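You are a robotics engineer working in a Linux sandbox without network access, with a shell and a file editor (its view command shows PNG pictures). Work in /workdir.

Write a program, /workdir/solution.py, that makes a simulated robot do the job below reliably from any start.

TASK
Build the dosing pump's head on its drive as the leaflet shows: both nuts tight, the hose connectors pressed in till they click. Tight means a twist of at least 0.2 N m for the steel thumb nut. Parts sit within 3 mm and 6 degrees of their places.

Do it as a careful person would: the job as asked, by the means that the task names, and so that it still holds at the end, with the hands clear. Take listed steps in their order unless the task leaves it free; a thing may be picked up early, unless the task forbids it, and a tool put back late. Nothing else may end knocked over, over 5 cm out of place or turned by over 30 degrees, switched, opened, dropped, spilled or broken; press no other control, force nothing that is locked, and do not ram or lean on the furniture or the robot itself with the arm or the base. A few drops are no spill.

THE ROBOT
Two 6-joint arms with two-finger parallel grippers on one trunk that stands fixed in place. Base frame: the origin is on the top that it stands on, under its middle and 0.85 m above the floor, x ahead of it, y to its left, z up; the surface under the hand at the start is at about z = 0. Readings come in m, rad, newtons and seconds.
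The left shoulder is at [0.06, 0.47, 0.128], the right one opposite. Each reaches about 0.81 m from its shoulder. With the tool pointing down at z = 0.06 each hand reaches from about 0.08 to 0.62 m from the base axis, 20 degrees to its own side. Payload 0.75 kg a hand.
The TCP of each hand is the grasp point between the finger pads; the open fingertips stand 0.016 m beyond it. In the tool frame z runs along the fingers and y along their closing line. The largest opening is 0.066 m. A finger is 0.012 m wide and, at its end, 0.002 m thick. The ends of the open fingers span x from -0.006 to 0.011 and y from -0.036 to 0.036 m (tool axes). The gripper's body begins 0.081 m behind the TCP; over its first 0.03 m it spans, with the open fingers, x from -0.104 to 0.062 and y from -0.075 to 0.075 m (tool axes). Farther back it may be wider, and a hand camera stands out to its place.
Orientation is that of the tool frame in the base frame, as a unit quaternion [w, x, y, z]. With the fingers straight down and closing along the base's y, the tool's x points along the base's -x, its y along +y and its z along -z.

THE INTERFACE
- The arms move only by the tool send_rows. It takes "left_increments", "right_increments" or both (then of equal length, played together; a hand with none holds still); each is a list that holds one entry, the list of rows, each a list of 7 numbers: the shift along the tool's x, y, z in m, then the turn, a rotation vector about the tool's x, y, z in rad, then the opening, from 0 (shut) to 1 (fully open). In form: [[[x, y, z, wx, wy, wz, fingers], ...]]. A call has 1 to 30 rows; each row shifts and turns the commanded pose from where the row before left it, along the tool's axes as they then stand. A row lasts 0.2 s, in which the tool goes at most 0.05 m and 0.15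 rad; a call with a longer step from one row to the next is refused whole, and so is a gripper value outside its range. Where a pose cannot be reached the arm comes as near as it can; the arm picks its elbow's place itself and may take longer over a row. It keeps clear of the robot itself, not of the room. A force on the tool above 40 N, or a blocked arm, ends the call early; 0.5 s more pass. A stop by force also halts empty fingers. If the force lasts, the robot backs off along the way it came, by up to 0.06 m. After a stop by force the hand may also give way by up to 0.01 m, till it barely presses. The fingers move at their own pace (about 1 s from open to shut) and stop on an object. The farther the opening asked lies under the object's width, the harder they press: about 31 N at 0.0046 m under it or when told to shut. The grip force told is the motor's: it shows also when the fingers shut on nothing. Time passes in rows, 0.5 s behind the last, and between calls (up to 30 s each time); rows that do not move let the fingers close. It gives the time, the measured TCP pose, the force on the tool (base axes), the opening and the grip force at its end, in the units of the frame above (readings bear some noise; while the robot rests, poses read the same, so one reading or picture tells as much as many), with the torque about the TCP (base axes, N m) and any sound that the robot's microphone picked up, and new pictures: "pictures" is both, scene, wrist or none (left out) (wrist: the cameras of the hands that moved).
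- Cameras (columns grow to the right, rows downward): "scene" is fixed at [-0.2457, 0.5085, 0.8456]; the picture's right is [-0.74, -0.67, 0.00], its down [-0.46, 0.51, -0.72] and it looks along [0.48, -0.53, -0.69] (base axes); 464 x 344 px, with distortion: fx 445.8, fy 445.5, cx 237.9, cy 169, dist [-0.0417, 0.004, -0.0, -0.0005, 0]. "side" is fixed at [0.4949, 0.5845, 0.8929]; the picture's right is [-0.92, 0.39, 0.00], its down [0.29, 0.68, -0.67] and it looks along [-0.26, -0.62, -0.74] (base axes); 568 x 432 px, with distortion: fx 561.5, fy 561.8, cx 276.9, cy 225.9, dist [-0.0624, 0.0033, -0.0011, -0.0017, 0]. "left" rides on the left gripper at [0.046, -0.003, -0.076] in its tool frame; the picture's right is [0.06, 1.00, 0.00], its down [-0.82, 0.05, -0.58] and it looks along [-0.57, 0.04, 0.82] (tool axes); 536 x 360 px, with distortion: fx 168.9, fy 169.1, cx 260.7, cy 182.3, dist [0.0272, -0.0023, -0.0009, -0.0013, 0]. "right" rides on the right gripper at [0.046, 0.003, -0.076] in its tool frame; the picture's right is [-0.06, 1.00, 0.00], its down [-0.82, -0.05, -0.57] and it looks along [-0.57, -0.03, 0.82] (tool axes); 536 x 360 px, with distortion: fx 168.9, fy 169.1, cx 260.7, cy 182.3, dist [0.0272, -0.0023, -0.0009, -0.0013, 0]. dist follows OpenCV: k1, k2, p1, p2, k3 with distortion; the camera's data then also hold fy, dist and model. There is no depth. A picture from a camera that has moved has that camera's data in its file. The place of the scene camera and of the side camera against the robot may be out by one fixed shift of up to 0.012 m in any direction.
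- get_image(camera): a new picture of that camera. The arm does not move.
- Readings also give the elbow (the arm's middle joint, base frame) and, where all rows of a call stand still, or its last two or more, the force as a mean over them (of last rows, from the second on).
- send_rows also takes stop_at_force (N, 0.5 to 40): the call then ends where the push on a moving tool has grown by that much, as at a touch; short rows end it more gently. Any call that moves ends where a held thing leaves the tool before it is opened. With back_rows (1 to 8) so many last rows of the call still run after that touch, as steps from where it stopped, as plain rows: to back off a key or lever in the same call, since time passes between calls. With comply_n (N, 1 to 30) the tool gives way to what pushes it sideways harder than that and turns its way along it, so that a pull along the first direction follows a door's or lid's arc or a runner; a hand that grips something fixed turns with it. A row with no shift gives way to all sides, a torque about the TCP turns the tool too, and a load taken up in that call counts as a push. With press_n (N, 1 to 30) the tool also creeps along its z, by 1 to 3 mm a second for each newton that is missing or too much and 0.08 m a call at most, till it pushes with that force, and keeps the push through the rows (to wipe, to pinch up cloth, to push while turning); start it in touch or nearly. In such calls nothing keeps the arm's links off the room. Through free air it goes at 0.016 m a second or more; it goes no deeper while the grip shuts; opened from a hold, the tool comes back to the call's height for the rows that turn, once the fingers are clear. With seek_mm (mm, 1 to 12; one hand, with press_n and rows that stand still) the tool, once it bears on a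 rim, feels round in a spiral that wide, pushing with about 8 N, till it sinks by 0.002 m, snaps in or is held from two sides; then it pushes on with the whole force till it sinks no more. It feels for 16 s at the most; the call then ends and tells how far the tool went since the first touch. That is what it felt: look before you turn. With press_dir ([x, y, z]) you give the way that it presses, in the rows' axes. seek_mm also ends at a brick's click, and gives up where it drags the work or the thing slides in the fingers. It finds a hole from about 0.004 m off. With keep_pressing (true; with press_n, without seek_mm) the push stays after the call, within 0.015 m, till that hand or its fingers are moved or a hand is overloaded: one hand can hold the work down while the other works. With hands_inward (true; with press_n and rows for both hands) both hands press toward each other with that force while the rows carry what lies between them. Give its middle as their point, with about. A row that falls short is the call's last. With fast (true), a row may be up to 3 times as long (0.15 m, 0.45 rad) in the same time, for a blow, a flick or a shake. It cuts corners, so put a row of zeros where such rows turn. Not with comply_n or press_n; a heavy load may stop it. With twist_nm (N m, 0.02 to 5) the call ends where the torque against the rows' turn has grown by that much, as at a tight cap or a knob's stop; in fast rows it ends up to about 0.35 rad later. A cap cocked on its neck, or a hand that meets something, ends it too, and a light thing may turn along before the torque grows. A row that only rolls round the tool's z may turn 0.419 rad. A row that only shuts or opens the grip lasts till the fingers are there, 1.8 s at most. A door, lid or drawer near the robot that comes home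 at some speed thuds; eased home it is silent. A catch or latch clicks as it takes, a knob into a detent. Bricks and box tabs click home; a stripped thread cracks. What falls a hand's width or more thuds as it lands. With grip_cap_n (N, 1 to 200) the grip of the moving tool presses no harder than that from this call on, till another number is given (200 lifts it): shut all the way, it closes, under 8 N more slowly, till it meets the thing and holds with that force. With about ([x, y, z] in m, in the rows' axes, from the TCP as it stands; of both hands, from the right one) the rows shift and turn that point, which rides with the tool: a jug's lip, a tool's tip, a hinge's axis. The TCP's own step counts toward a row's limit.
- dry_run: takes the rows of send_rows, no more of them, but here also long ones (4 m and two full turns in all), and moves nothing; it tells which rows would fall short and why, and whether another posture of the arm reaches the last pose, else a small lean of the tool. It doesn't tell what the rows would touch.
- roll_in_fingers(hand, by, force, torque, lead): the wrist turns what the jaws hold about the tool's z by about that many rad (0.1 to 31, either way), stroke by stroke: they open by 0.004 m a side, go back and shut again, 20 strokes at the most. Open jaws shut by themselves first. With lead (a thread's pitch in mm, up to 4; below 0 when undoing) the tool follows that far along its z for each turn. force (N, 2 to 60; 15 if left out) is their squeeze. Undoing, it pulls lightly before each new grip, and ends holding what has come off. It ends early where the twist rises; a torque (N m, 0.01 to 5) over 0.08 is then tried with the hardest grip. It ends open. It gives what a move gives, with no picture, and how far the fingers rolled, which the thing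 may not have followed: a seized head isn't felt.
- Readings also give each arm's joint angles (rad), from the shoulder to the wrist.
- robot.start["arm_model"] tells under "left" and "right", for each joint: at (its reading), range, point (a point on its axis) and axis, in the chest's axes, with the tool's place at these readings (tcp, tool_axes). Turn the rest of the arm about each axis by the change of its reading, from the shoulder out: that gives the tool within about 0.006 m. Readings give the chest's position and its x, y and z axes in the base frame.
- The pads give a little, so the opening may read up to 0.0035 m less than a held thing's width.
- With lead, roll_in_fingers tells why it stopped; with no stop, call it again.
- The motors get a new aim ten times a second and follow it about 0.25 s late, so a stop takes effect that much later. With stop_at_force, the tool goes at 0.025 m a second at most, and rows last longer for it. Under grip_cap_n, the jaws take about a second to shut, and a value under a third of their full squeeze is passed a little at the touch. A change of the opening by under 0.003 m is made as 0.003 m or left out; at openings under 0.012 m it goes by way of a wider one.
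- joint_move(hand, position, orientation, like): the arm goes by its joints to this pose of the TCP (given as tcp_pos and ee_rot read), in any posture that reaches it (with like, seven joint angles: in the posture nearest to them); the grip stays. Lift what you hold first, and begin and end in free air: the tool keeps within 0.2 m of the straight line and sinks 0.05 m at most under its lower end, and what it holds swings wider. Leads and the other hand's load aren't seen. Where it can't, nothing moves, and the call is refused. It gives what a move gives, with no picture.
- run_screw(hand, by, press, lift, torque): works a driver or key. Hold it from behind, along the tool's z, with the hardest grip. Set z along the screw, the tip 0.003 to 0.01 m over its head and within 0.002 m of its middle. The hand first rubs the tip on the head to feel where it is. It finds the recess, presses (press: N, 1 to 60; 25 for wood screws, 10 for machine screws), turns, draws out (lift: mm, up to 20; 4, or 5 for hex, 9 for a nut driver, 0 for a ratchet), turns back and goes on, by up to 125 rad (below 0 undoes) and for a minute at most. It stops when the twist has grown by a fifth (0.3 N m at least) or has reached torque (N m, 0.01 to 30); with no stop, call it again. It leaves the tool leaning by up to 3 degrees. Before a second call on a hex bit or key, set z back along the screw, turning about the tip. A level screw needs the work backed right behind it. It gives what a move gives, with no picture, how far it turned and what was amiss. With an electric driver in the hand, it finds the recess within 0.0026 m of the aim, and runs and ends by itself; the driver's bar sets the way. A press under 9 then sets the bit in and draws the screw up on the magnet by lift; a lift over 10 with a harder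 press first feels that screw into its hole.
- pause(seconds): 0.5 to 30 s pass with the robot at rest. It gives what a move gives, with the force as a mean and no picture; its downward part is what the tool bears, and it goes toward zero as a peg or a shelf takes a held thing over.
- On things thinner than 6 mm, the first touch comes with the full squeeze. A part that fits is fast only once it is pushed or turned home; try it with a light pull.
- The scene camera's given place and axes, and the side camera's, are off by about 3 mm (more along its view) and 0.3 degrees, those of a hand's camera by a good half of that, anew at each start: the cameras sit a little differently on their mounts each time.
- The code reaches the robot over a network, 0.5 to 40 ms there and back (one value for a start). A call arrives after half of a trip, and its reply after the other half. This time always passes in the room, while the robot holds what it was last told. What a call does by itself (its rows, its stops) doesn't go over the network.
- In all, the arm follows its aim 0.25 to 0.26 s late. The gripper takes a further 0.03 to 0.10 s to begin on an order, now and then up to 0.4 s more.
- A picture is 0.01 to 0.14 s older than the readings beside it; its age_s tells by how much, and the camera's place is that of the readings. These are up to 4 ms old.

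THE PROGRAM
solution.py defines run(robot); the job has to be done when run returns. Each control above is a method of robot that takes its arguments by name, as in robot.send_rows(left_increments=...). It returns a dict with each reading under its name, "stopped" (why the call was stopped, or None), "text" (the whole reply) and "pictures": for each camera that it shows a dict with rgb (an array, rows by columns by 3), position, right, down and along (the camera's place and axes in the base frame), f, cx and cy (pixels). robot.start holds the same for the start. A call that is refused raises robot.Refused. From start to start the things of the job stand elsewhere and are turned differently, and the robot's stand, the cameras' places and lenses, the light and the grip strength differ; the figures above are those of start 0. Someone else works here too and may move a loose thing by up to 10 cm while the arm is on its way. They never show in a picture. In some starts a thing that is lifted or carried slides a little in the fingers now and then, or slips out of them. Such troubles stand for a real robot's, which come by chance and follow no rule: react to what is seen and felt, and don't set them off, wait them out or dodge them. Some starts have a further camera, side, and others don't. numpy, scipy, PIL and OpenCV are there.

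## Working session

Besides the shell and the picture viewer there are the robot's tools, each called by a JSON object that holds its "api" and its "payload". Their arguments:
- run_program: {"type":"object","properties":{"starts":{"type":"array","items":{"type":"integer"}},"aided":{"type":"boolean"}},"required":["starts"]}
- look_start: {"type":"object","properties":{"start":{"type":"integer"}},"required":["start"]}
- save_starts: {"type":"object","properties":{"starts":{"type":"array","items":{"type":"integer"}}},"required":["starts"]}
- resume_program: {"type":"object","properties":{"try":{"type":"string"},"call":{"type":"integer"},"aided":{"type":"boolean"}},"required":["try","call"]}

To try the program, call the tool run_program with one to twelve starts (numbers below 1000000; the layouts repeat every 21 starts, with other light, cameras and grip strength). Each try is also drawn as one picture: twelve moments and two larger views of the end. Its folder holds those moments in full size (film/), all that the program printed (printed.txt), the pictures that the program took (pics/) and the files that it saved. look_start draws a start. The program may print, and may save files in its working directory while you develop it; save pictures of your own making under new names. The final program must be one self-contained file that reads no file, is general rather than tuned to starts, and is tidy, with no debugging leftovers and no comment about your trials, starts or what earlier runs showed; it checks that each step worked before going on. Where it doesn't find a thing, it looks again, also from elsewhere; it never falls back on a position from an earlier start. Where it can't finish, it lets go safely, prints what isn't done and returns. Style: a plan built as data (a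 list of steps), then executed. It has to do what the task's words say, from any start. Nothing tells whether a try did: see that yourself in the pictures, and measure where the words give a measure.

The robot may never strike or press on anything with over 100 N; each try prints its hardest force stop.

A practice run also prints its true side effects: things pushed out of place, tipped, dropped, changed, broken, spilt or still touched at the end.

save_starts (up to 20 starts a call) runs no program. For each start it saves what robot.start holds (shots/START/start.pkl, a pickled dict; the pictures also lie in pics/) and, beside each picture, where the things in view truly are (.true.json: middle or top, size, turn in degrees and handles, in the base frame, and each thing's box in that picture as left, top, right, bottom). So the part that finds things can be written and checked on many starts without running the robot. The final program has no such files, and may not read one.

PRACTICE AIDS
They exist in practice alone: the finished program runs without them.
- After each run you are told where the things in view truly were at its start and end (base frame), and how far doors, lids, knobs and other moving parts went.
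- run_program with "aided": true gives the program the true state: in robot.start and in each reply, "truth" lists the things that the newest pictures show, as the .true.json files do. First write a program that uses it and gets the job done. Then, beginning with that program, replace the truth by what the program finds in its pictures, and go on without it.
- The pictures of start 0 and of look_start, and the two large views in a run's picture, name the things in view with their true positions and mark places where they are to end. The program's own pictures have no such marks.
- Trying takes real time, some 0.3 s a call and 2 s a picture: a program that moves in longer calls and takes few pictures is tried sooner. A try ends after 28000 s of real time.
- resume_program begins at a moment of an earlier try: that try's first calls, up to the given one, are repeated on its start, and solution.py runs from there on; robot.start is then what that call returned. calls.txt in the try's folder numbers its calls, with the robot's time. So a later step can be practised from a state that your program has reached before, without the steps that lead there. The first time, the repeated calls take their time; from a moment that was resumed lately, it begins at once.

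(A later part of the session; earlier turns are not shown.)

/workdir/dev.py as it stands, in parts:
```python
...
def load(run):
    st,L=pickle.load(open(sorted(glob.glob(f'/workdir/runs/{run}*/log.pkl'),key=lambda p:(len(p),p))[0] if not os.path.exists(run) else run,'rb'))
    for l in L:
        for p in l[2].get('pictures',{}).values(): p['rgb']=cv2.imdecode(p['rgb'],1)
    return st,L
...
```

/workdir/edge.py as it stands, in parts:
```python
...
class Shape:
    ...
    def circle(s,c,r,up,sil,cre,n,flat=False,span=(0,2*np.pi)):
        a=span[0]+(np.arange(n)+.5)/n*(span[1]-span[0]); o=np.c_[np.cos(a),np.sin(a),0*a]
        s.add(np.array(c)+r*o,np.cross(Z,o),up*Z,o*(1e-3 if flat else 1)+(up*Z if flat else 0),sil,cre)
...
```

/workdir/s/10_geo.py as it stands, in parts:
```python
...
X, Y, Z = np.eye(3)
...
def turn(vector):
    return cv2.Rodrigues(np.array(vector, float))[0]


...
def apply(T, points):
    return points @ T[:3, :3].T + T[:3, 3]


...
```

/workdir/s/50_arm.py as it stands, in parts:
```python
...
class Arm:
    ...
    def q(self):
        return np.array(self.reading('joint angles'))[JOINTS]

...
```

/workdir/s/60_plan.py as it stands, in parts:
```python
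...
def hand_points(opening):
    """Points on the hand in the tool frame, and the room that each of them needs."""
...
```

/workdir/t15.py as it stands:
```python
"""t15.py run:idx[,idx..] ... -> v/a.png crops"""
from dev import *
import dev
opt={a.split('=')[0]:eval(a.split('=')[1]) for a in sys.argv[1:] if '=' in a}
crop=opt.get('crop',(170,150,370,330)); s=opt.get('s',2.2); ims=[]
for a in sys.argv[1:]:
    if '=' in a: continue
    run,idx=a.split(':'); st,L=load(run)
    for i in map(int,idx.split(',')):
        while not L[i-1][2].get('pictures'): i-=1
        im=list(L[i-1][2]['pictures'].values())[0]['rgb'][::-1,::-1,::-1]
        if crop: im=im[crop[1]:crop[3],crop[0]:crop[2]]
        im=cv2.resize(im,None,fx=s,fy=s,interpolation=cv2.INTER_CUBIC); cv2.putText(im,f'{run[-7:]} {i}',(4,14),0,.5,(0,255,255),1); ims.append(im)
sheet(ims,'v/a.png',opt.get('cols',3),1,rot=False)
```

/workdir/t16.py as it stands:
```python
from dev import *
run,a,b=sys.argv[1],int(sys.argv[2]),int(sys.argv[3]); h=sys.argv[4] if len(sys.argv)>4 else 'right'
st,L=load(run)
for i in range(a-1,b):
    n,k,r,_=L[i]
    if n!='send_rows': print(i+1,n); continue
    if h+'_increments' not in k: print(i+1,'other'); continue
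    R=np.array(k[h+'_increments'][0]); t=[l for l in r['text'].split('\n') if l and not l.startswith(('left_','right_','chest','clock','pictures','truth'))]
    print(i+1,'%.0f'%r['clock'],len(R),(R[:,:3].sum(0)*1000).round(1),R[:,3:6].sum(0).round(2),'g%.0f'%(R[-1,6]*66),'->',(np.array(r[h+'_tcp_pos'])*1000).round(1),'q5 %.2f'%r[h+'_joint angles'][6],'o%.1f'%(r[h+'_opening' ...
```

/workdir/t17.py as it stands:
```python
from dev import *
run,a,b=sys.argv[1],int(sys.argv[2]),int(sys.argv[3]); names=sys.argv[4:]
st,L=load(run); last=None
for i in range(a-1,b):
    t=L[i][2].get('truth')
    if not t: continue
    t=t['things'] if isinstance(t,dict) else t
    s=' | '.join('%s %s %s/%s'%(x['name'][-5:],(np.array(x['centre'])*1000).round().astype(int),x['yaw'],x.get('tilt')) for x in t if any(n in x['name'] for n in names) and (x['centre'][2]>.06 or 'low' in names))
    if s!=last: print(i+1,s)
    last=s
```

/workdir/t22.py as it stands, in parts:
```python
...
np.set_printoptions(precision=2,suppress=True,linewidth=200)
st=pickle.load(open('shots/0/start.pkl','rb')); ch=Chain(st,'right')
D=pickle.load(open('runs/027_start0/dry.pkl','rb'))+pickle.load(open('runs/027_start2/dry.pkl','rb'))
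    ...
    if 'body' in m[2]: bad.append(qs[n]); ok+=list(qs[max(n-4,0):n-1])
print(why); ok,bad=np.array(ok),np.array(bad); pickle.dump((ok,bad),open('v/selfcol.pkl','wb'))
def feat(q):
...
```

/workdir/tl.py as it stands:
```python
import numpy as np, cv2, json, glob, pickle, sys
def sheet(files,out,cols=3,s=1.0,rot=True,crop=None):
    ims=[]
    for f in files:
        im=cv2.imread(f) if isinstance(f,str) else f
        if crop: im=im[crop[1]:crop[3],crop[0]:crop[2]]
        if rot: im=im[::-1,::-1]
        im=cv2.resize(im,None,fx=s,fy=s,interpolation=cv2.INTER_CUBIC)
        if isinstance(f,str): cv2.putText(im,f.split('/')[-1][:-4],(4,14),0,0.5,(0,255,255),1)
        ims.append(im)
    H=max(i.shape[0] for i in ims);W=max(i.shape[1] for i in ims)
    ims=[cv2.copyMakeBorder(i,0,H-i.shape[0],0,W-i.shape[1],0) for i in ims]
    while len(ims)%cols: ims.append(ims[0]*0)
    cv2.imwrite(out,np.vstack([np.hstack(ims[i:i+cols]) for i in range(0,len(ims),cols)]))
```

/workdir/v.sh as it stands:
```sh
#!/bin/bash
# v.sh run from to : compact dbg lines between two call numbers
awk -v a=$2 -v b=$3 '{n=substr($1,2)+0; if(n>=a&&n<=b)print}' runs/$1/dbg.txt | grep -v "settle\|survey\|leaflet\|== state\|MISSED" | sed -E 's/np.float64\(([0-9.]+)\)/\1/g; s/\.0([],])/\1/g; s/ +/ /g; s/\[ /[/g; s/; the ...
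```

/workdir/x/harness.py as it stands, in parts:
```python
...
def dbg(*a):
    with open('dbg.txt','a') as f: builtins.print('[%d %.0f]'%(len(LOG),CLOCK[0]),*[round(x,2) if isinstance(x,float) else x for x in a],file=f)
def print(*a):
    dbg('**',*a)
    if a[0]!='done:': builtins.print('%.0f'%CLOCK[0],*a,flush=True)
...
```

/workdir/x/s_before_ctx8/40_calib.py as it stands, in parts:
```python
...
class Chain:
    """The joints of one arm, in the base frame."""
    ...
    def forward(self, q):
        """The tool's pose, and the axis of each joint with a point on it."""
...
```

View /workdir/v/a.png

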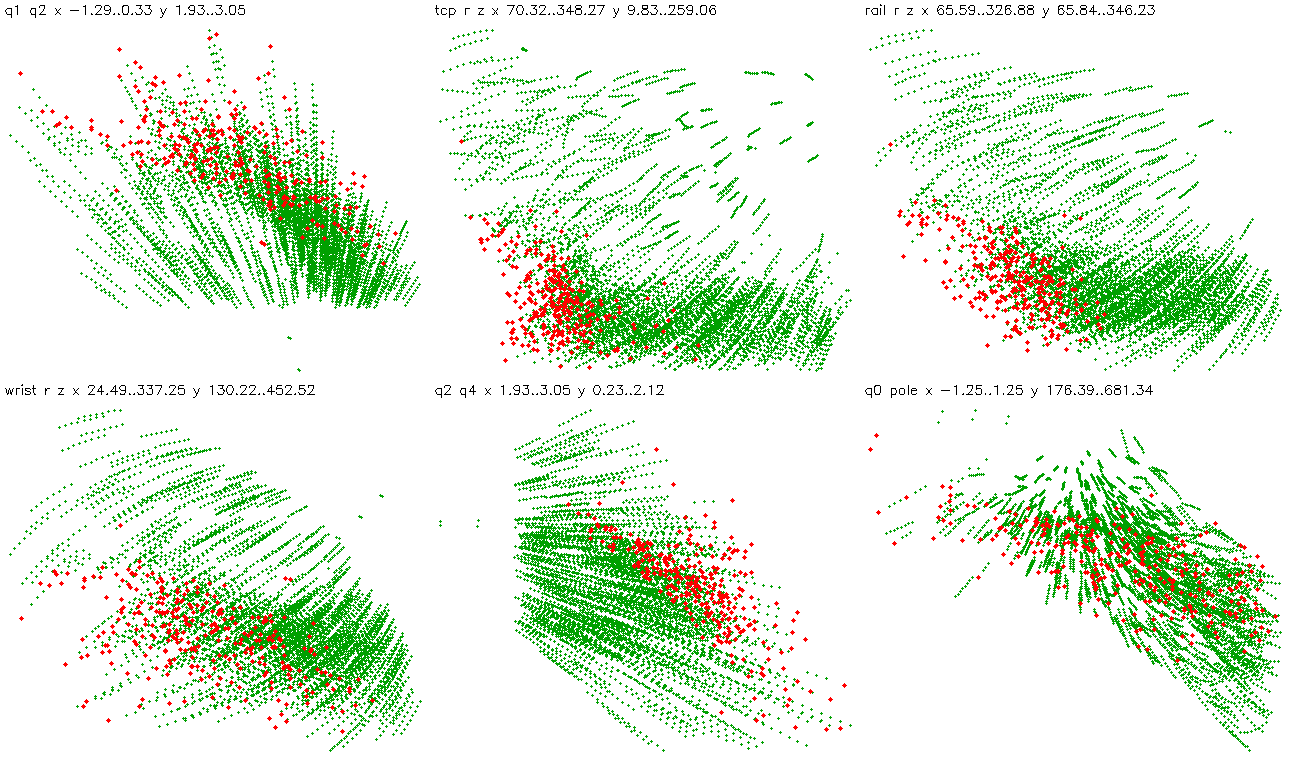

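```bash
cd /workdir && cat > t23.py <<'E'
from dev import *
np.set_printoptions(precision=2,suppress=True,linewidth=200)
st=pickle.load(open('shots/0/start.pkl','rb')); ch=Chain(st,'right')
ok,bad=pickle.load(open('v/selfcol.pkl','rb'))
pts,need=hand_points(26)
def P(q):
    T,ax,p=ch.forward(q); return apply(T,pts)-[60,-470,0]
A=np.array([P(q) for q in ok]); B=np.array([P(q) for q in bad])
def rot(X,Q): return np.einsum('nij,nkj->nki',np.array([turn(-q[0]*Z) for q in Q]),X)
def show(X,Y,n):
    im=np.full((420,420,3),255,np.uint8)
    m=(abs(X)<200)&(abs(Y)<200); im[(210-Y[m]).astype(int),(210+X[m]).astype(int)]=(0,140,0); cv2.circle(im,(210,210),2,(0,0,255)); cv2.circle(im,(210,210),100,(0,0,255)); cv2.putText(im,n,(4,14),0,.5,(0,0,0),1); return im
Ar=rot(A,ok); ims=[]
for a,b in ((0,40),(40,80),(80,120),(120,170)):
    m=(A[...,2]>a)&(A[...,2]<b); ims.append(show(A[...,0][m],A[...,1][m],f'fixed z {a}-{b}'))
m=(Ar[...,2]>80)&(Ar[...,2]<170); ims.append(show(Ar[...,0][m],Ar[...,1][m],'turning 80-170'))
ims.append(show(np.hypot(A[...,0],A[...,1]).ravel(),A[...,2].ravel()-150,'r z-150'))
cv2.imwrite('v/a.png',np.vstack([np.hstack(ims[:3]),np.hstack(ims[3:])]))
# where on the hand is the nearest point for the bad ones
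r=np.hypot(B[...,0],B[...,1]); d=np.hypot(r,np.maximum(B[...,2]-128,0)); i=d.argmin(1)
ra=np.hypot(A[...,0],A[...,1]); da=np.hypot(ra,np.maximum(A[...,2]-128,0)).min(1)
print('bad',np.percentile(d.min(1),[0,5,25,50,75,90,95,99,100]),'ok',np.percentile(da,[0,1,5,10,25,50]))
for k in np.argsort(-d.min(1))[:25]: print(bad[k],round(d[k].min()),pts[i[k]],B[k,i[k]])
E
python3 t23.py
```

```text
bad [ 28.15  44.26  73.23  89.25 104.48 114.83 121.49 127.35 144.37] ok [ 38.96  61.61  82.15  95.02 118.98 150.26]
[-1.21 -0.28  2.34 -0.16  1.46 -0.22] 144 [ 25.65  37.63 -29.  ] [  53.51 -133.27  142.75]
[ 0.74 -0.11  2.39 -0.23  1.45  1.99] 129 [  7. -16.  18.] [115.81  56.03  65.28]
[ 0.67  0.01  2.4  -0.18  1.35 -0.6 ] 128 [ 7. 16. 18.] [116.22  53.57  37.06]
[ 0.68  0.11  2.34 -0.15  1.44 -0.85] 127 [ 7. 16. 18.] [114.23  56.31  41.79]
[ 0.73  0.12  2.34  0.01  1.4  -1.53] 127 [ 7. 16. 18.] [97.21 82.24 33.48]
[ 1.01 -0.01  2.41 -0.3   1.41  1.82] 127 [ 16.52 -27.05  -6.  ] [95.73 83.75 70.6 ]
[-1.25 -0.3   2.35  0.04  1.51 -1.19] 126 [ 19.3   30.27 -13.  ] [  40.1  -118.96  137.6 ]
[ 0.23 -0.08  2.4  -0.01  1.37 -1.26] 125 [ 7. 16. 18.] [122.71  23.99  49.83]
[ 0.33  0.02  2.39 -0.03  1.36  1.95] 124 [ -5. -16.  18.] [118.23  35.76  37.21]
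[ 0.06 -0.05  2.36  0.09  1.47  1.17] 123 [  7. -16.  18.] [120.3   27.8   64.68]
[ 0.71 -0.05  2.4   0.16  1.41 -2.6 ] 123 [-5. 16. 18.] [75.96 97.26 51.1 ]
[-0.36  0.06  2.36  0.19  1.48 -2.11] 123 [ 1. 16. 18.] [122.29 -11.04  51.19]
[ 0.08  0.19  2.28  0.13  1.59 -1.95] 122 [ 7. 16. 18.] [119.23  25.46  55.29]
[-0.07  0.16  2.37  0.21  1.39  1.5 ] 122 [ -5. -16.  18.] [117.93  30.92  26.33]
[ 1.08  0.1   2.31 -0.04  1.54 -1.39] 122 [ 4. 16. 18.] [ 66.88 101.55  59.43]
[ 0.91 -0.04  2.46  0.14  1.26 -1.8 ] 121 [-12.5  75.  -81. ] [ 63.18 102.77 142.46]
[ 0.72  0.14  2.4   0.21  1.34 -1.98] 121 [ 7. 16. 18.] [ 67.96 100.59  17.73]
[ 0.33  0.03  2.46 -0.2   1.25  2.05] 120 [-25. -75. -81.] [117.47  24.35 132.89]
[ 1.    0.05  2.44 -0.25  1.34 -1.83] 119 [-13.76  27.05  -6.  ] [95.89 71.25 58.27]
[ 0.08 -0.01  2.5   0.35  1.22  0.37] 119 [ 32. -45. -45.] [113.09  35.89  83.9 ]
[ 0.51 -0.18  2.47 -0.01  1.27 -0.74] 119 [ 32.  45. -45.] [ 98.5   66.09 116.24]
[ 0.59 -0.21  2.47  0.04  1.25  1.47] 118 [ 12.5 -75.  -81. ] [ 87.78  72.12 159.82]
[-0.23 -0.1   2.42  0.14  1.41  1.72] 118 [ -5. -16.  18.] [117.54   1.69  57.19]
[0.71 0.   2.47 0.4  1.36 1.1 ] 117 [-12.5 -75.  -81. ] [ 83.4   82.25 135.97]
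[ 0.87 -0.01  2.45  0.34  1.43 -2.01] 117 [16.52 27.05 -6.  ] [ 40.61 109.73  67.15]
```

View /workdir/v/a.png

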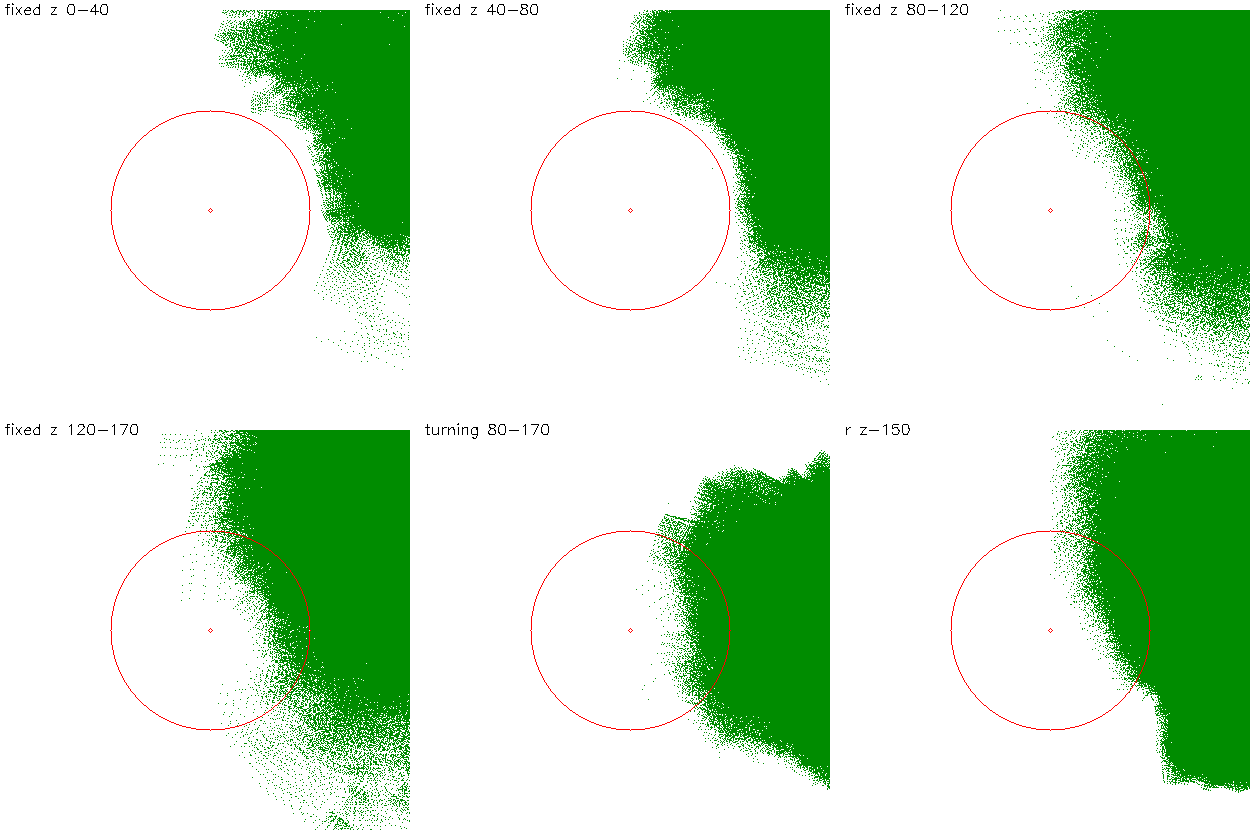

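```bash
cd /workdir && cat > t24.py <<'E'
from dev import *
from scipy.optimize import minimize
np.set_printoptions(precision=1,suppress=True,linewidth=200)
st=pickle.load(open('shots/0/start.pkl','rb')); ch=Chain(st,'right')
ok,bad=pickle.load(open('v/selfcol.pkl','rb'))
TA=np.array([ch.forward(q)[0] for q in ok]); TB=np.array([ch.forward(q)[0] for q in bad])
for T in (TA,TB): T[:,:3,3]-=[60,-470,0]
def room(T,p):
    z1,r0,t0,t1,r1,bx,bz,r2,ry,r3=p
    out=[]
    for pts,r in (([(0,0,z) for z in np.linspace(t0,t1,8)],np.linspace(r0,r1,8)),([(bx,0,bz)],r2),([(0,ry,-92),(0,-ry,-92)],r3)):
        X=np.einsum('nij,kj->nki',T[:,:3,:3],np.array(pts,float))+T[:,None,:3,3]
        out.append((np.hypot(np.hypot(X[...,0],X[...,1]),np.maximum(X[...,2]-z1,0))-r).min(1))
    return np.array(out)
def loss(p):
    a,b=room(TA,p).min(0),room(TB,p).min(0)
    return np.log1p(np.exp(-a/2)).sum()+3*np.log1p(np.exp(b/2)).sum()
best=min((minimize(loss,p,method='Powell',options=dict(maxfev=5000)) for p in ([40,135,0,-130,135,-80,-120,100,50,100],[70,130,0,-100,150,-80,-120,90,50,90])),key=lambda r:r.fun)
p=best.x; print(p,best.fun)
a,b=room(TA,p),room(TB,p); print('ok',np.percentile(a.min(0),[0,.1,1,5]),'bad',np.percentile(b.min(0),[0,5,50,90,95,99,100]),np.bincount(b.argmin(0)))
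np.set_printoptions(precision=2)
for k in np.argsort(-b.min(0))[:12]: print(bad[k],b[:,k].round(),TB[k,:3,3].round())
for q in ([0.77,-0.58,2.89,1.92,0.36,0.89],[0.77,-0.41,2.79,1.44,0.34,1.23],[0.03,-0.58,2.68,0.04,1.06,0.38],[0.06,-0.26,2.79,1.06,0.9,-2.35]):
    T=ch.forward(np.array(q))[0]; T[:3,3]-=[60,-470,0]; print(room(T[None],p).ravel())
E
python3 t24.py
```

```text
[  18.4  170.3  -24.4  -91.1  197.   -20.8 -120.    96.2   50.    90. ] 2469.564300970268
ok [-39.9 -29.6 -16.8  -0.4] bad [-49.8 -32.7  -5.2   5.9   8.4  25.9  39.8] [302]
[-1.21 -0.28  2.34 -0.16  1.46 -0.22] [ 40. 202. 165.] [  29. -167.  108.]
[ 0.02 -0.23  2.7   0.67  0.44  2.04] [ 30. 114. 126.] [237.  57.  18.]
[-1.25 -0.3   2.35  0.04  1.51 -1.19] [ 29. 194. 157.] [  55. -142.  111.]
[-1.1  -0.87  2.52  0.43  1.9   1.07] [ 26. 166. 153.] [ 84.   9. 177.]
[ 0.38 -0.93  2.71  0.58  1.32  2.39] [ 17. 122. 120.] [ 58. 137. 126.]
[ 0.12 -0.5   2.53  0.23  1.31  0.66] [ 11. 161. 116.] [134.  62.  97.]
[ 0.6  -0.39  2.64 -0.03  0.86  1.17] [ 10. 137.  84.] [151.  97.  39.]
[ 0.74 -0.11  2.39 -0.23  1.45  1.99] [ 10. 168. 127.] [137.  64.  76.]
[ 0.52 -0.56  2.66  0.25  1.    1.57] [ 10. 127.  87.] [122. 116.  68.]
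[-0.17 -0.68  2.88  0.89  0.48  1.4 ] [ 9. 96. 87.] [220.  34.  73.]
[ 0.4  -0.38  2.62  0.18  0.96 -2.43] [  9. 125.  90.] [145.  93.  46.]
[ 0.39 -0.4   2.77  0.97  0.92 -2.68] [  9. 120.  68.] [104. 184.  62.]
[ 38.04 110.4  137.24]
[ 43.93 120.36 136.3 ]
[-13.92 132.71  95.96]
[ -0.97 116.14  69.21]
```

```bash
cd /workdir && ./v.sh 026_start47 485 530 190 | head -30; echo ------; grep -n "setback\|== route\|done:" runs/026_start56/dbg.txt | tail -14 | sed -E 's/np.float64\(([0-9.]+)\)/\1/g' | cut -c1-220
```

```text
[488 636] centre 0.55 h0.56/168 [-2.7 0.6 -1.3]
[490 637] centre 0.56 h0.58/179 [-0.3 -0.6 -1.3]
[495 644] wring 0.33 0.35 0.35 0.04
[495 644] stroke 7 1.38 24.5 [-0.09, 0.14, 0.35] [1.2, 0.7, -7.4] True
[499 646] centre 0.61 h0.62/147 [-0.6 -1.4 -2.8]
[501 647] centre 0.61 h0.60/146 [-0.1 0. -1.5]
[506 654] wring 0.17 0.14 0.29 0.03
[506 654] stroke 8 1.76 23.8 [-0.21, 0.37, 0.29] [0.6, 2.7, -3.2] True
[511 658] centre 0.57 h0.72/140 [-2.9 -0.5 -5.8]
[513 659] centre 0.49 h0.70/137 [0.5 -2. -1.2]
[515 660] centre 0.48 h0.65/140 [0.1 -0.1 0.5]
[520 667] wring 0.39 0.35 0.15 0.02
[520 667] stroke 9 2.1 24.2 [0.11, -0.01, 0.15] [2.6, 3.9, 0.2] True
[524 670] centre 0.53 h0.63/151 [0.8 -2.6 0.2]
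[526 671] centre 0.49 h0.68/149 [0.7 -0.6 -1.3]
------
289:[462 528] ** done: nut 2 on its stud
347:[628 713] ** done: nut 2 tight
349:[628 713] == route connector 1 pressed in [-130.  -220.1   15. ] [('right', 4.1, [-10.0, -135.0, 15.0], 8), ('right', 7.1, [-95.0, -279.0, 28.0], 45), ('right', 3.9, [-52.0, -46.0, 117.0], 0)]
360:[647 739] == route connector 1 pressed in [ -10.4 -135.6   14.8] [('right', 7.1, [-95.0, -279.0, 28.0], 45), ('right', 3.9, [-52.0, -46.0, 117.0], 0)]
383:[684 777] == route connector 1 pressed in [ -95.8 -276.9   28.3] [('right', 3.9, [-52.0, -46.0, 117.0], 0)]
386:[686 781] ** setback: the connector is not where it was
403:[719 816] == route connector 1 pressed in [-106.3 -351.5    6.8] [('right', 3.4, [-70.0, -135.0, 15.0], 0), ('right', 7.9, [-95.0, -279.0, 28.0], 48), ('right', 3.9, [-52.0, -46.0, 117.0], 0)]
415:[740 863] == route connector 1 pressed in [ -68.  -136.2   14.8] [('right', 7.9, [-95.0, -279.0, 28.0], 48), ('right', 3.9, [-52.0, -46.0, 117.0], 0)]
445:[789 902] == route connector 1 pressed in [ -94.8 -279.2   28.3] [('right', 3.9, [-52.0, -46.0, 117.0], 0)]
467:[817 926] ** setback: the connector does not sit in its place
484:[850 960] ** setback: no connector was found that a hand can bring to its seat
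501:[880 1019] == route connector 2 pressed in [ 44.8 353.1   6.8] [('left', 5.3, [-10.0, 245.0, 15.0], 0), ('right', 7.3, [-95.0, -235.0, 28.0], 48), ('right', 3.9, [-52.0, 46.0, 117.0], 0)]
504:[883 1056] ** setback: the connector is not where it was
506:[886 1062] ** not done: connector 2 pressed in
```

```bash
cd /workdir && grep -n "setback" runs/026_start47/dbg.txt | tail -1; ./v.sh 026_start47 815 845 170 | tail -12; echo -----;  ./v.sh 026_start56 668 690 170;  ./v.sh 026_start56 719 719 170; ./v.sh 026_start56 789 880 170; python3 t17.py 026_start56 660 886 conn low | cut -c1-150 | awk 'NR%3==0' | head -30
```

```text
496:[840 1025] ** setback: the connector does not sit in its place
[830 1017] press 6 stops so far: 3, the hardest at 40 N [-4.5, -8.1, -0.9]
[831 1017] load 0.51 h0.46/216 fit 0.82/19 [0.1 0. 0.2] [0.2 -2. 0. ] at [-51.8 46.2 125.1] TRUE-est [-0. -1. -0.1] tilt 4/1
[832 1018] press 12 stops so far: 3, the hardest at 40 N [-1.1, -1.8, 4.7]
[833 1018] load 0.51 h0.58/213 fit 0.71/19 [-0. -0. 0.] [-0.4 -0.9 -0. ] at [-52.6 45.7 123. ] TRUE-est [0.8 -0.5 1. ] tilt 4/1
[834 1020] press 17 stops so far: 3, the hardest at 40 N [3.1, 6.9, 15.6]
[835 1020] load 0.51 h0.48/212 fit 0.75/20 [-0. 0.2 0.1] [0.5 -1.2 0. ] at [-52.2 46.5 121.5] TRUE-est [0.4 -0.3 -0.5] tilt 4/1
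[836 1022] !! heard: snap | stops so far: 3, the hardest at 40 N
[836 1022] press 21 heard: snap | stops so far: 3, the hardest at 40 N [3, 7.9, 15.6]
[840 1025] on seat connector 0.85/37@118.4 0.89/37@120.2 0.65/37@123.6 [-52.2 46.2 120.2] 0.25
[840 1025] ** setback: the connector does not sit in its place
[843 1028] ** given up: the connector does not sit in its place
[843 1028] ** not done: connector 2 pressed in
-----
[668 766] load 0.8 h0.91/60 fit 0.94/31 [-0.2 0.1 0.1] [-0.1 -1.1 0.2] at [-94.8 -278.3 43.1] TRUE-est [2.8 -0.7 -1.1] tilt 2/0
[670 766] load 0.8 h0.91/59 fit 0.93/31 [-0.2 0.1 0.1] [-0.1 -1. 0.1] at [-94.3 -279.2 42.8] TRUE-est [2.3 -0.8 -0.8] tilt 2/0
[672 768] load 0.7 h0.83/45 fit 0.84/24 [-0.1 0. 0.1] [-0.1 -0.4 0.2] at [-95.2 -280.2 33.2] TRUE-est [2.2 -0.8 -0.2] tilt 2/1
[672 768] tap (0, 0) sunk 5.11 off [-0.2 -0.8] [0, 0.8, 4.6]
[674 769] load 0.7 h0.83/47 fit 0.81/24 [-0.1 -0. 0.1] [0. -0.4 -0. ] at [-95.1 -280.4 33.3] TRUE-est [2.1 -0.6 -0.3] tilt 1/0
[676 770] load 0.45 h0.46/46 fit 0.85/25 [-0.2 0. 0.2] [0. -0.3 -0. ] at [-95.6 -276.4 33.5] TRUE-est [2.6 -4.6 -0.5] tilt 1/0
[678 772] load 0.7 h0.85/46 fit 0.81/24 [-0.1 -0. 0.1] [-0.1 -0.4 0.1] at [-94.5 -280.5 33. ] TRUE-est [2.5 -0.5 0. ] tilt 1/0
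[680 773] load 0.36 h0.44/45 fit 0.85/24 [-0.2 -0. 0.1] [-0.1 -0.3 0.2] at [-95.8 -276.9 33.5] TRUE-est [2.8 -4.1 -0.5] tilt 1/0
[684 777] refit 0.36 0.03/34 [-0.1 -0.2 -0. ] [0. -0. -0.]
[684 777] == route connector 1 pressed in [-95.8 -276.9 28.3] [('right', 3.9, [-52, -46, 117], 0)]
[686 781] refit 0.75 0.30/32 [-1.6 2. -0. ] [0. -0. 0.]
[686 781] found 0.0 connector
[686 781] ** setback: the connector is not where it was
[719 816] drive h0.80/962
[719 816] on seat connector 0.00/78@117.3 0.00/99@121.3 0.00/100@125.3 [-52. -46. 117.3] 0.0
[719 816] on seat connector 0.00/83@28.4 0.00/105@32.2 0.00/104@36.4 [-95. -235.4 28.4] 0.0
[719 816] on seat connector 0.12/80@28.6 0.12/103@32.5 0.13/105@36.2 [-95. -279.3 28.6] 0.03
[719 816] found 0.0 connector 0.96@[-106, -351, 7]/90 0.56@[-244, -94, 7]/90
[719 816] found 70.0 connector
[719 816] found 79.8 connector
[719 816] found 105.6 connector
[719 816] found 109.0 connector
[719 816] found 115.0 connector
[719 816] == route connector 1 pressed in [-106.3 -351.5 6.8] [('right', 3.4, [-70, -135, 15], 0), ('right', 7.9, [-95, -279, 28], 48), ('right', 3.9, [-52, -46, 117], 0)
[789 902] refit 0.83 0.88/30 [-0. -0.6 0. ] [0. -0. 0.]
[789 902] == route connector 1 pressed in [-94.8 -279.2 28.3] [('right', 3.9, [-52, -46, 117], 0)]
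[791 906] refit 0.65 0.87/33 [0.7 1.1 0.1] [0. 0.1 0. ]
[793 907] refit 0.55 0.84/35 [-0.2 0.4 -0.1] [-0.1 0. 0. ]
[793 907] grip miss [-0.3 -0.4 -1.2] [-0.1 0.5 -0.3] TRUE-est [1.3 -3.2 -0.3] tilt 0/0
[795 908] refit 0.58 0.83/35 [-0.1 -0.2 -0.1] [-0. 0.1 0. ]
[795 908] grip miss [-0.4 0. -0.9] [-0.1 -0.1 0.2] TRUE-est [1.4 -3. -0.3] tilt 0/0
[796 909] gripped 12.5 28.0
[798 911] load 0.92 fit 0.80/23 [0.3 0.1 0.1] [-0. 1. 0.] at [-94. -279.4 57.4] TRUE-est [2. -1.6 -0.4] tilt 0/1
[800 913] load 0.86 h0.80/86 fit 0.82/23 [0.2 0.1 0.1] [-0. 0.4 0. ] at [-57. -44. 137.4] TRUE-est [-0. -2. -0.4] tilt 0/2
[802 914] load 0.84 h0.76/87 fit 0.76/23 [0.4 0.1 0.1] [-0.2 0.8 0. ] at [-51.6 -48. 130.4] TRUE-est [-0.4 -2. -0.4] tilt 2/0
[804 916] load 0.85 h0.79/89 fit 0.75/23 [0.4 -0. 0.1] [-0.1 0.7 0. ] at [-51.9 -45.8 131.3] TRUE-est [-0.1 -2.2 -0.3] tilt 2/0
[806 917] load 0.85 h0.79/74 fit 0.76/22 [0.2 0.2 0.1] [0.3 0.6 -0. ] at [-52. -46.1 123.3] TRUE-est [0. -1.9 -0.3] tilt 0/0
[806 917] tap (0, 0) sunk 4.05 off [-0. -0.1] [-0.5, -0.7, 7.5]
[807 918] press 6 [0.8, 2, 3.4]
[808 918] load 0.85 h0.78/73 fit 0.76/22 [0.2 0.2 -0. ] [0.1 0.9 -0. ] at [-51.9 -46.1 123.2] TRUE-est [-0.1 -1.9 -0.2] tilt 0/0
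[809 920] press 12 [4.9, 7.5, 11.6]
[810 920] load 0.85 h0.80/73 fit 0.75/22 [0.2 0.2 0.1] [0.3 0.3 -0. ] at [-52. -46.2 122.2] TRUE-est [-0. -1.8 -0.2] tilt 0/1
[811 922] press 17 [0.7, 1, 12.3]
[812 922] load 0.86 h0.80/72 fit 0.80/22 [0.2 0.2 0. ] [0.3 0.9 -0. ] at [-52. -46.2 121.2] TRUE-est [-0. -1.8 -0.2] tilt 0/0
[813 923] !! heard: snap
[813 923] press 21 heard: snap [4.5, 8.7, 16.9]
[817 926] on seat connector 0.96/38@118.1 0.97/38@119.6 0.39/38@125.1 [-52.6 -46.3 119.6] 0.28
[817 926] ** setback: the connector does not sit in its place
[850 960] drive h0.72/851
[850 960] on seat connector 0.90/67@117.9 0.92/84@118.3 0.69/83@120.8 [-52.5 -45.9 118.3] 0.44
[850 960] on seat connector 0.05/105@29.2 0.09/106@32.9 0.12/101@35.7 [-95.1 -235.6 35.7] 0.08
[850 960] on seat connector 0.00/82@28.3 0.00/101@32.3 0.00/105@36.3 [-95. -279.4 28.3] 0.0
[850 960] found 0.0 connector
[850 960] found 70.0 connector
[850 960] found 79.8 connector
[850 960] found 105.6 connector
[850 960] found 109.0 connector
[850 960] found 115.0 connector
[850 960] ** setback: no connector was found that a hand can bring to its seat
[880 1019] drive h0.78/841
[880 1019] on seat connector 0.00/52@117.3 0.00/64@121.3 0.00/63@125.3 [-52. 46. 117.3] 0.0
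[880 1019] on seat connector 0.07/104@29.4 0.10/104@32.6 0.10/104@36.0 [-94.9 -235.6 32.6] 0.08
[880 1019] on seat connector 0.00/84@28.3 0.00/106@32.3 0.00/106@36.3 [-95. -279.4 28.3] 0.0
[880 1019] found 0.0 connector 0.44@[45, 353, 7]/90
[880 1019] found 70.0 connector
[880 1019] found 79.8 connector
[880 1019] found 105.6 connector
[880 1019] found 109.0 connector
[880 1019] found 115.0 connector
[880 1019] == route connector 2 pressed in [44.8 353.1 6.8] [('left', 5.3, [-10, 245, 15], 0), ('right', 7.3, [-95, -235, 28], 48), ('right', 3.9, [-52, 46, 117], 0)]
663 ector [ 232 -439    7] -64.0/91 | ector [ 245 -368   44] 174.0/1
669 ector [ 232 -439    7] -64.0/91 | ector [ 244 -367   42] 175.0/2
677 ector [ 232 -439    7] -64.0/91 | ector [ 244 -368   33] 176.0/1
682 ector [ 232 -439    7] -64.0/91 | ector [ 245 -366   37] 174.0/18
725 ector [ 233 -438   37] 17.0/91 | ector [ 248 -347   27] 169.0/91
731 ector [ 268 -228   18] -7.0/91 | ector [ 248 -347   27] 169.0/91
737 ector [ 268 -225   15] -8.0/91 | ector [ 248 -347   27] 169.0/91
746 ector [ 268 -224   44] -2.0/91 | ector [ 248 -347   27] 169.0/91
752 ector [ 241 -371   42] 36.0/1 | ector [ 249 -346   27] 169.0/91
758 ector [ 241 -368   45] 36.0/1 | ector [ 249 -346   27] 169.0/91
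764 ector [ 242 -370   45] 36.0/1 | ector [ 249 -346   27] 169.0/91
770 ector [ 242 -371   42] 36.0/0 | ector [ 249 -346   27] 169.0/91
776 ector [ 241 -370   42] 35.0/1 | ector [ 249 -345   27] 169.0/91
782 ector [ 243 -368   34] 35.0/0 | ector [ 249 -344   29] 175.0/70
786 ector [ 243 -368   34] 36.0/0 | ector [ 249 -344   29] 175.0/69
796 ector [ 243 -368   28] 37.0/1 | ector [ 248 -341   27] 171.0/91
801 ector [ 284 -137  130] 38.0/2 | ector [ 248 -341   27] 171.0/91
809 ector [ 284 -135  122] 38.0/0 | ector [ 248 -341   27] 171.0/91
```

```bash
cd /workdir && python3 - <<'E'
import glob,re
for f in sorted(glob.glob('runs/026_*/dbg.txt')):
    L=open(f).read().split('\n'); out=[]
    for i,l in enumerate(L):
        m=re.search(r'load (\S+) holder (\S+) .*at \[ *(\S+) +(\S+) +(\S+) *\].*tilt (\S+)',l)
        if m and abs(float(m[3])+95)<4 and float(m[4])<-225 and float(m[5])<37: out.append(f'{m[4]}/{m[5]}({m[2][:4]})')
        if 'route conn' in l and out: print(f[9:16],' '.join(out)); out=[]
E
python3 t16.py 026_start56 671 684 | cut -c1-150; python3 t15.py 026_start56:670,672,676,680,684,686
```

```text
start44 -235.2/31.7(0.74) -235./30.5(0.75)
start44 -234.9/31.2(0.71) -235./29.8(0.63)
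start46 -235.6/30.5(0.76) -235.4/28.9(0.76)
start46 -279.1/31.7(0.00) -279.3/30.3(0.00)
start47 -279.1/31.(0.64) -279.6/30.8(0.78)
start47 -235.6/31.7(0.83) -235.5/30.1(0.88)
start48 -235.8/30.6(0.61) -236./28.3(0.15)
start48 -279.8/31.9(0.84) -279.2/29.6(0.80)
start56 -276.2/34.2(0.48) -280.2/33.2(0.83) -280.4/33.3(0.83) -276.4/33.5(0.46) -280.5/33.(0.85) -276.9/33.5(0.44)
start56 -278.4/33.3(0.00) -278.3/33.(0.00) -278.5/32.5(0.00)
start58 -278.9/32.(0.00) -278.9/32.(0.00) -278.8/32.(0.00)
start60 -235.1/32.6(0.80) -235./31.(0.74)
start60 -235.6/31.9(0.76) -234.9/30.8(0.78)
671 768 5 [ 8.5 -4.1  9.6] [ 0.   -0.01 -0.01] g0 -> [ 229.2 -384.9   39.9] q5 2.27 o12.3 F [0.0, 0.8, 4.6] T [-0.14, -0.04, -0.21] right joints allow
672 get_image
673 769 3 [-0.3 -1.7  1.2] [ 0.   -0.02 -0.01] g0 -> [ 229.2 -385.3   40. ] q5 2.29 o12.3 F [2.7, 0.7, 1.4] T [0.22, 0.1, 0.07] right joints allow a t
674 get_image
675 770 3 [2.  1.8 1.4] [-0.01  0.    0.  ] g0 -> [ 229.2 -385.3   40. ] q5 2.29 o12.3 F [2.3, 0.9, 2.3] T [0.17, 0.1, 0.03] right joints allow a turn
676 get_image
677 772 3 [ 0.1 -4.5  4.1] [ 0.01 -0.01  0.  ] g0 -> [ 229.8 -385.3   39.7] q5 2.29 o12.3 F [0.6, 7.7, -3.3] T [0.12, 0.0, 0.02] right joints allow a 
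678 get_image
679 773 4 [3.5 4.3 0.3] [-0.01  0.   -0.01] g0 -> [ 229.2 -385.3   39.9] q5 2.29 o12.3 F [0.0, 0.1, 4.0] T [-0.07, -0.06, -0.09] right joints allow a 
680 get_image
681 774 1 [-8.5  1.1 -9.2] [-0.    0.01  0.01] g0 -> [ 227.7 -387.8   48.2] q5 2.20 o12.3 F [-0.4, -0.2, -5.9] T [0.18, 0.05, 0.18] right joints allow
682 775 1 [0. 0. 0.] [0. 0. 0.] g23 -> [ 228.3 -387.5   49.2] q5 2.19 o22.3 F [-0.7, 1.3, -3.6] T [-0.02, -0.05, 0.02] right joints allow a turn about
683 777 5 [-29.3  -1.1 -38.8] [-0.01  0.03 -0.02] g23 -> [ 225.1 -385.    95.2] q5 1.90 o22.3 F [0.5, 0.8, -4.4] T [0.15, -0.1, 0.17] right joints all
684 get_image
```

View /workdir/v/a.png

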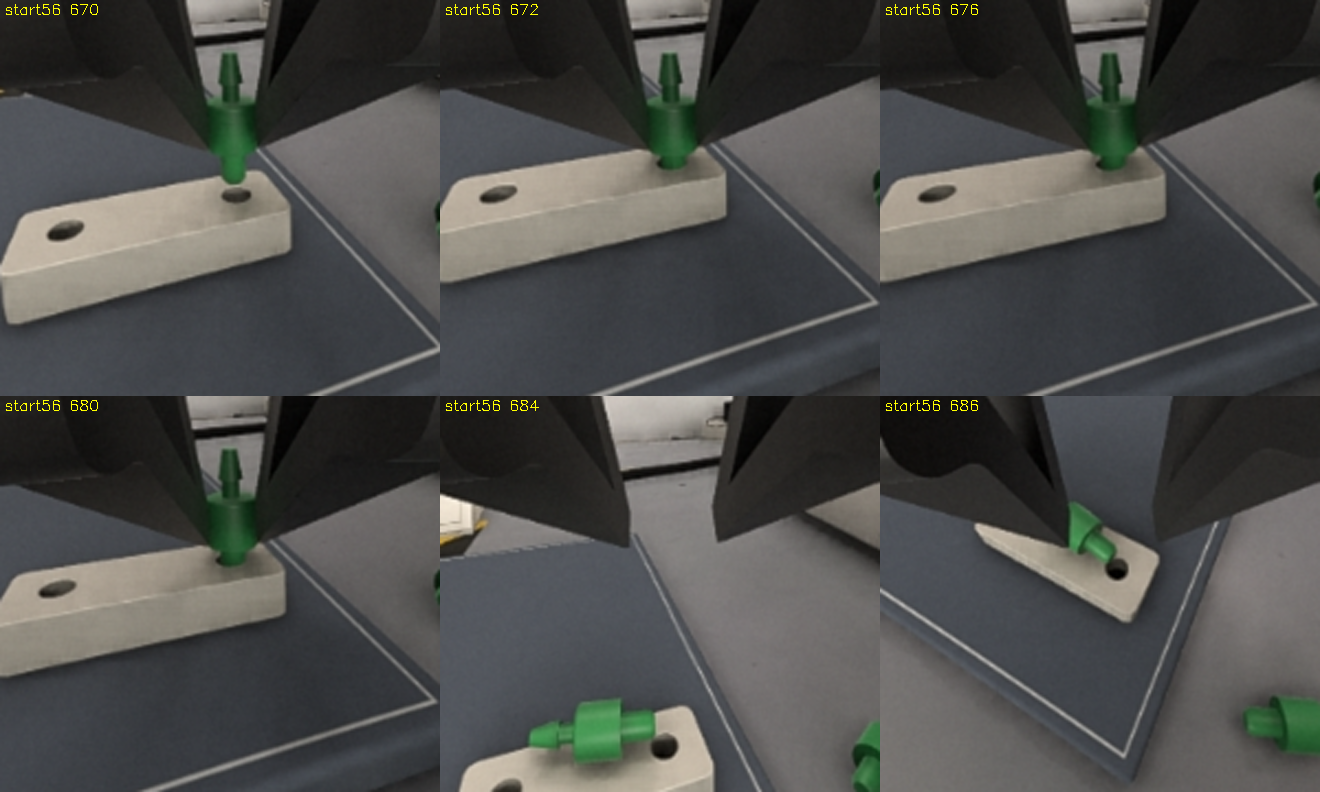

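```bash
cd /workdir && grep -n "setback\|== route\|done:\|found 0.0 conn\|MISSED" runs/026_start58/dbg.txt | tail -24 | sed -E 's/np.float64\(([0-9.]+)\)/\1/g' | cut -c1-200; sed -n 70,190p s/65_find.py
```

```text
275:[438 472] ** setback: the right arm was stopped (stopped in row 4 (right hand): the held thing left the tool; the commanded pose is now the measured one)
284:[471 505] found 0.0 connector 0.90@[-140, -38, 15]/90 0.53@[-241, -102, 7]/90
291:[471 505] MISSED hose connector [-170.6 -140.9    7. ] 91
293:[471 505] == route nut 2 on its stud [-137.3 -273.2   16.2] [('right', 2.4, [0.0, 49.0, 129.0], 0)]
315:[506 562] ** done: nut 2 on its stud
350:[603 696] ** done: nut 2 tight
352:[603 696] == route connector 1 pressed in [-139.7  -38.1   15. ] [('right', 3.2, [-70.0, -135.0, 15.0], 0), ('right', 7.8, [-95.0, -279.0, 28.0], 45), ('right', 3.9, [-52.0, -46.0, 117.0], 0)]
366:[626 722] == route connector 1 pressed in [ -69.6 -136.4   14.7] [('right', 7.8, [-95.0, -279.0, 28.0], 45), ('right', 3.9, [-52.0, -46.0, 117.0], 0)]
383:[651 747] == route connector 1 pressed in [ -95.4 -279.5   28.4] [('right', 3.9, [-52.0, -46.0, 117.0], 0)]
406:[681 774] ** done: connector 1 pressed in
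408:[681 774] == route connector 2 pressed in [-241.2 -102.1    6.8] [('right', 4.3, [-10.0, -190.0, 15.0], 15), ('right', 7.4, [-95.0, -235.0, 28.0], 45), ('right', 4.0, [-52.0, 46.0, 117.0], 0)]
410:[683 784] found 0.0 connector
411:[683 784] ** setback: the connector is not where it was
420:[716 820] found 0.0 connector 0.47@[-146, 357, 7]/90
426:[716 820] MISSED hose connector [-170.6 -140.9    7. ] 91
428:[716 820] == route connector 2 pressed in [-146.3  356.8    6.8] [('left', 5.8, [50.0, 245.0, 15.0], 10), ('right', 7.2, [-95.0, -279.0, 28.0], 48), ('right', 3.9, [-52.0, 46.0, 117.0], 0)]
430:[719 857] found 0.0 connector
431:[719 857] ** setback: the connector is not where it was
440:[751 892] found 0.0 connector 0.50@[36, 353, 7]/90
446:[751 892] MISSED hose connector [-170.6 -140.9    7. ] 91
448:[751 892] == route connector 2 pressed in [ 35.9 353.1   6.6] [('left', 5.9, [50.0, 245.0, 15.0], 10), ('right', 7.2, [-95.0, -279.0, 28.0], 48), ('right', 3.9, [-52.0, 46.0, 117.0], 0)]
450:[754 929] found 0.0 connector
451:[754 929] ** setback: the connector is not where it was
453:[757 934] ** not done: connector 2 pressed in
class EdgeMap:
    """The edges on one level as seen from above, each spot taken from the view that is nearest to it."""
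    STEP = 1.5

    def __init__(self, views, z, area, blockers):
        xs, ys = (np.arange(a, b, self.STEP) for a, b in zip(*area))
        self.grid = np.stack(np.meshgrid(xs, ys, [z]), -1)[:, :, 0]
        self.slope, self.answers = np.zeros((2, len(ys), len(xs), 3), np.float32), {}
        nearest, coarse = np.full((len(ys), len(xs)), 450.0), self.grid[1::3, 1::3]
        for view in views:
            shown = view.shows(coarse.reshape(-1, 3), blockers).reshape(coarse.shape[:2])
            shown = cv2.resize(shown.astype(np.uint8), (len(xs), len(ys)), interpolation=cv2.INTER_NEAREST) > 0
            distance = np.linalg.norm(self.grid - view.eye, axis=2)
            better = shown & (distance < nearest)
            image = cv2.GaussianBlur(view.colours(view.project(self.grid)), (0, 0), .6)
            self.slope[:, better] = np.array(np.gradient(image, axis=(1, 0)))[:, better]
            nearest[better] = distance[better]

    def answer(self, cue, direction):
        """How well each spot fits an edge with this cue whose outer side lies that way (in 16ths of a turn)."""
        if (cue, direction) not in self.answers:
            c, s = np.cos(direction * np.pi / 8), np.sin(direction * np.pi / 8)
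            fall, stray = -c * self.slope[0] - s * self.slope[1], s * self.slope[0] - c * self.slope[1]
            if cue == CUE['any']:
                fall, stray = np.sqrt((fall ** 2).mean(2)), np.sqrt((stray ** 2).mean(2))
            else:
                fall, stray = fall @ CUE_WEIGHTS[cue], abs(stray @ CUE_WEIGHTS[cue])
            strength = np.clip((fall - 1.2 * stray - 1) / 4, 0, 1).astype(np.float32)
            self.answers[cue, direction] = np.pad(cv2.dilate(strength, np.ones((2, 2))), 70)
        return self.answers[cue, direction]

    def outlines(self, kind, count):
        """The poses at which the part's outline fits best, with heights that count from what it lies on."""
        shape, (rows, columns), found = SHAPES[kind], self.grid.shape[:2], []
        for rest in RESTS[kind]:
            scores = np.zeros((len(rest.yaws), rows, columns), np.float32)
            for score, yaw in zip(scores, rest.yaws):
                R = rest.axes(yaw)
                eye = (55 + shape.bounds[1][2]) * R[2]
                points, _, out, cues = shape.contour(eye)
                shown = ~shape.hides(points, eye, -.6)
                for point, way, cue in zip(points[shown] @ R.T, out[shown] @ R.T, cues[shown]):
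                    i, j = 70 + np.round(point[:2] / self.STEP).astype(int)
                    score += self.answer(cue, round(heading(way) * 8 / np.pi) % 16)[j:j + rows, i:i + columns]
            for row, column in zip(*peaks(cv2.GaussianBlur(scores.max(0), (0, 0), .8), 11, count)):
                R = rest.axes(rest.yaws[scores[:, row, column].argmax()])
                found.append(pose((*self.grid[row, column, :2], rest.height), R))
        return found

    def blobs(self, count):
        """Places where edges crowd together, as on a small part whose outline is faint."""
        busy = cv2.GaussianBlur(np.clip(np.sqrt((self.slope ** 2).mean((0, 3))) - 1, 0, 3), (0, 0), 6)
        (xx, xy), (_, yy) = (np.gradient(slope, axis=(1, 0)) for slope in np.gradient(busy, axis=(1, 0)))
        return self.grid[peaks(-xx - yy - np.hypot(xx - yy, 2 * xy), 15, count)]


def resting_poses(shape, T):
    """How a part can lie that would have the pose T on the bare table: level, or leaning on the board's edge."""
    grounds = {ground(T[:3, 3] + shift) for shift in (4 * X, -4 * X, 4 * Y, -4 * Y)}
    points, poses = apply(T, shape.skin), [shifted(T, z * Z) for z in sorted(grounds)]
    if any(ground(point) == BOARD_TOP for point in points):
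        for out, edge in ((X, BOARD_HIGH[0]), (Y, BOARD_HIGH[1]), (-X, BOARD_LOW[0]), (-Y, BOARD_LOW[1])):
            hinge = edge * abs(out) + BOARD_TOP * Z
            overhang = ((points - hinge) @ out).max()
            if overhang > 16 and (T[:3, 3] - hinge) @ out > -8:
                tip = turn(np.arcsin(BOARD_TOP / overhang) * np.cross(Z, out))
                tipped = pose(hinge, tip) @ shifted(T, BOARD_TOP * Z - hinge)
                poses.append(pose((*T[:2, 3], tipped[2, 3]), tipped[:3, :3]))
    return poses


def fit_resting(kind, T, views, blockers):
    """Fits a part that lies near T to the nearest views that show it."""
    shape = SHAPES[kind]
    views = sorted(views, key=lambda view: length(view.eye - T[:3, 3]))
    views = list(islice((view for view in views if view.shows(apply(T, shape.skin) + 3 * Z, blockers).mean() > .6), 3))
    leaning = .02 < angle(T[:3, 2], Z) % (np.pi / 2) < np.pi / 2 - .02
    prior = spread([4, 4, 1.5 if leaning else .6], [.06 if leaning else .015] * 2, .15)
    distance = min([length(view.eye - T[:3, 3]) for view in views], default=1)
    return fit_shape(shape, T, views, prior, [r for r in (9, 6) if r * distance < 1200] + [4, 3, 2, 1.5], blockers)


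def find_parts(views, wanted, area, fixed, refuted, floor=0.0):
    """The likeliest loose parts of the wanted kinds, on the table and the board or else on a higher floor.

    Fixed bodies may hide them; at refuted parts nothing was to be had.
    """
    def merit(fit):
        doubts = sum(part.kind == kind and length(part.place - fit.T[:3, 3]) < 15 for part in refuted)
        return fit.score * min(fit.count / 80, 1) ** .3 * (fit.count > 15) - .15 * doubts

    def best_apart(fits):
        taken = []
        for fit in sorted(fits, key=merit, reverse=True):
            others = blockers + [(SHAPES[kind], other.T) for other in taken]
            core = apply(fit.T, np.array([HANDLES[kind].centre], float))
            if merit(fit) > .4 and all(shape.distance(apply(inverse(T), core)) > 2 for shape, T in others):
                taken.append(fit)
        return taken[:count]

    def fitted(starts):
        return [fit_resting(kind, T, views, blockers) for T in starts]

    parts = []
    for kind in [kind for kind in RESTS if kind in wanted]:
        count, blockers = wanted.count(kind), fixed + [part.body for part in parts]
        edges = EdgeMap(views, LEVELS[kind] + (floor or BOARD_TOP / 2), area, blockers)
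        fits = best_apart(fitted(start for T in edges.outlines(kind, 4 + 2 * count)
                                 for start in ([shifted(T, floor * Z)] if floor else resting_poses(SHAPES[kind], T))))
        sure = [fit.T[:3, 3] for fit in fits if merit(fit) > SURE + .06]
        if kind in ROUND and len(sure) < count:
            spots = [spot for spot in edges.blobs(5 if floor else 12 + count)
                     if all(length((spot - place)[:2]) > 20 for place in sure)]
            fits = best_apart(fits + fitted(pose((*spot[:2], (floor or ground(spot)) + rest.height), rest.axes(yaw))
                                            for spot in spots for rest in RESTS[kind] for yaw in rest.yaws[::2]))
        fits = best_apart(fits + fitted(fit.T @ other for fit in fits for other in LOOKALIKES.get(kind, ())))
        parts += [Part(kind, fit.T, merit(fit)) for fit in fits]
        dbg('found', floor, kind, *[f'{merit(f):.2f}@{f.T[:3, 3].round().astype(int).tolist()}/{angle(f.T[:3, 2], Z) / DEG:.0f}' for f in fits])  #D
    return parts
```

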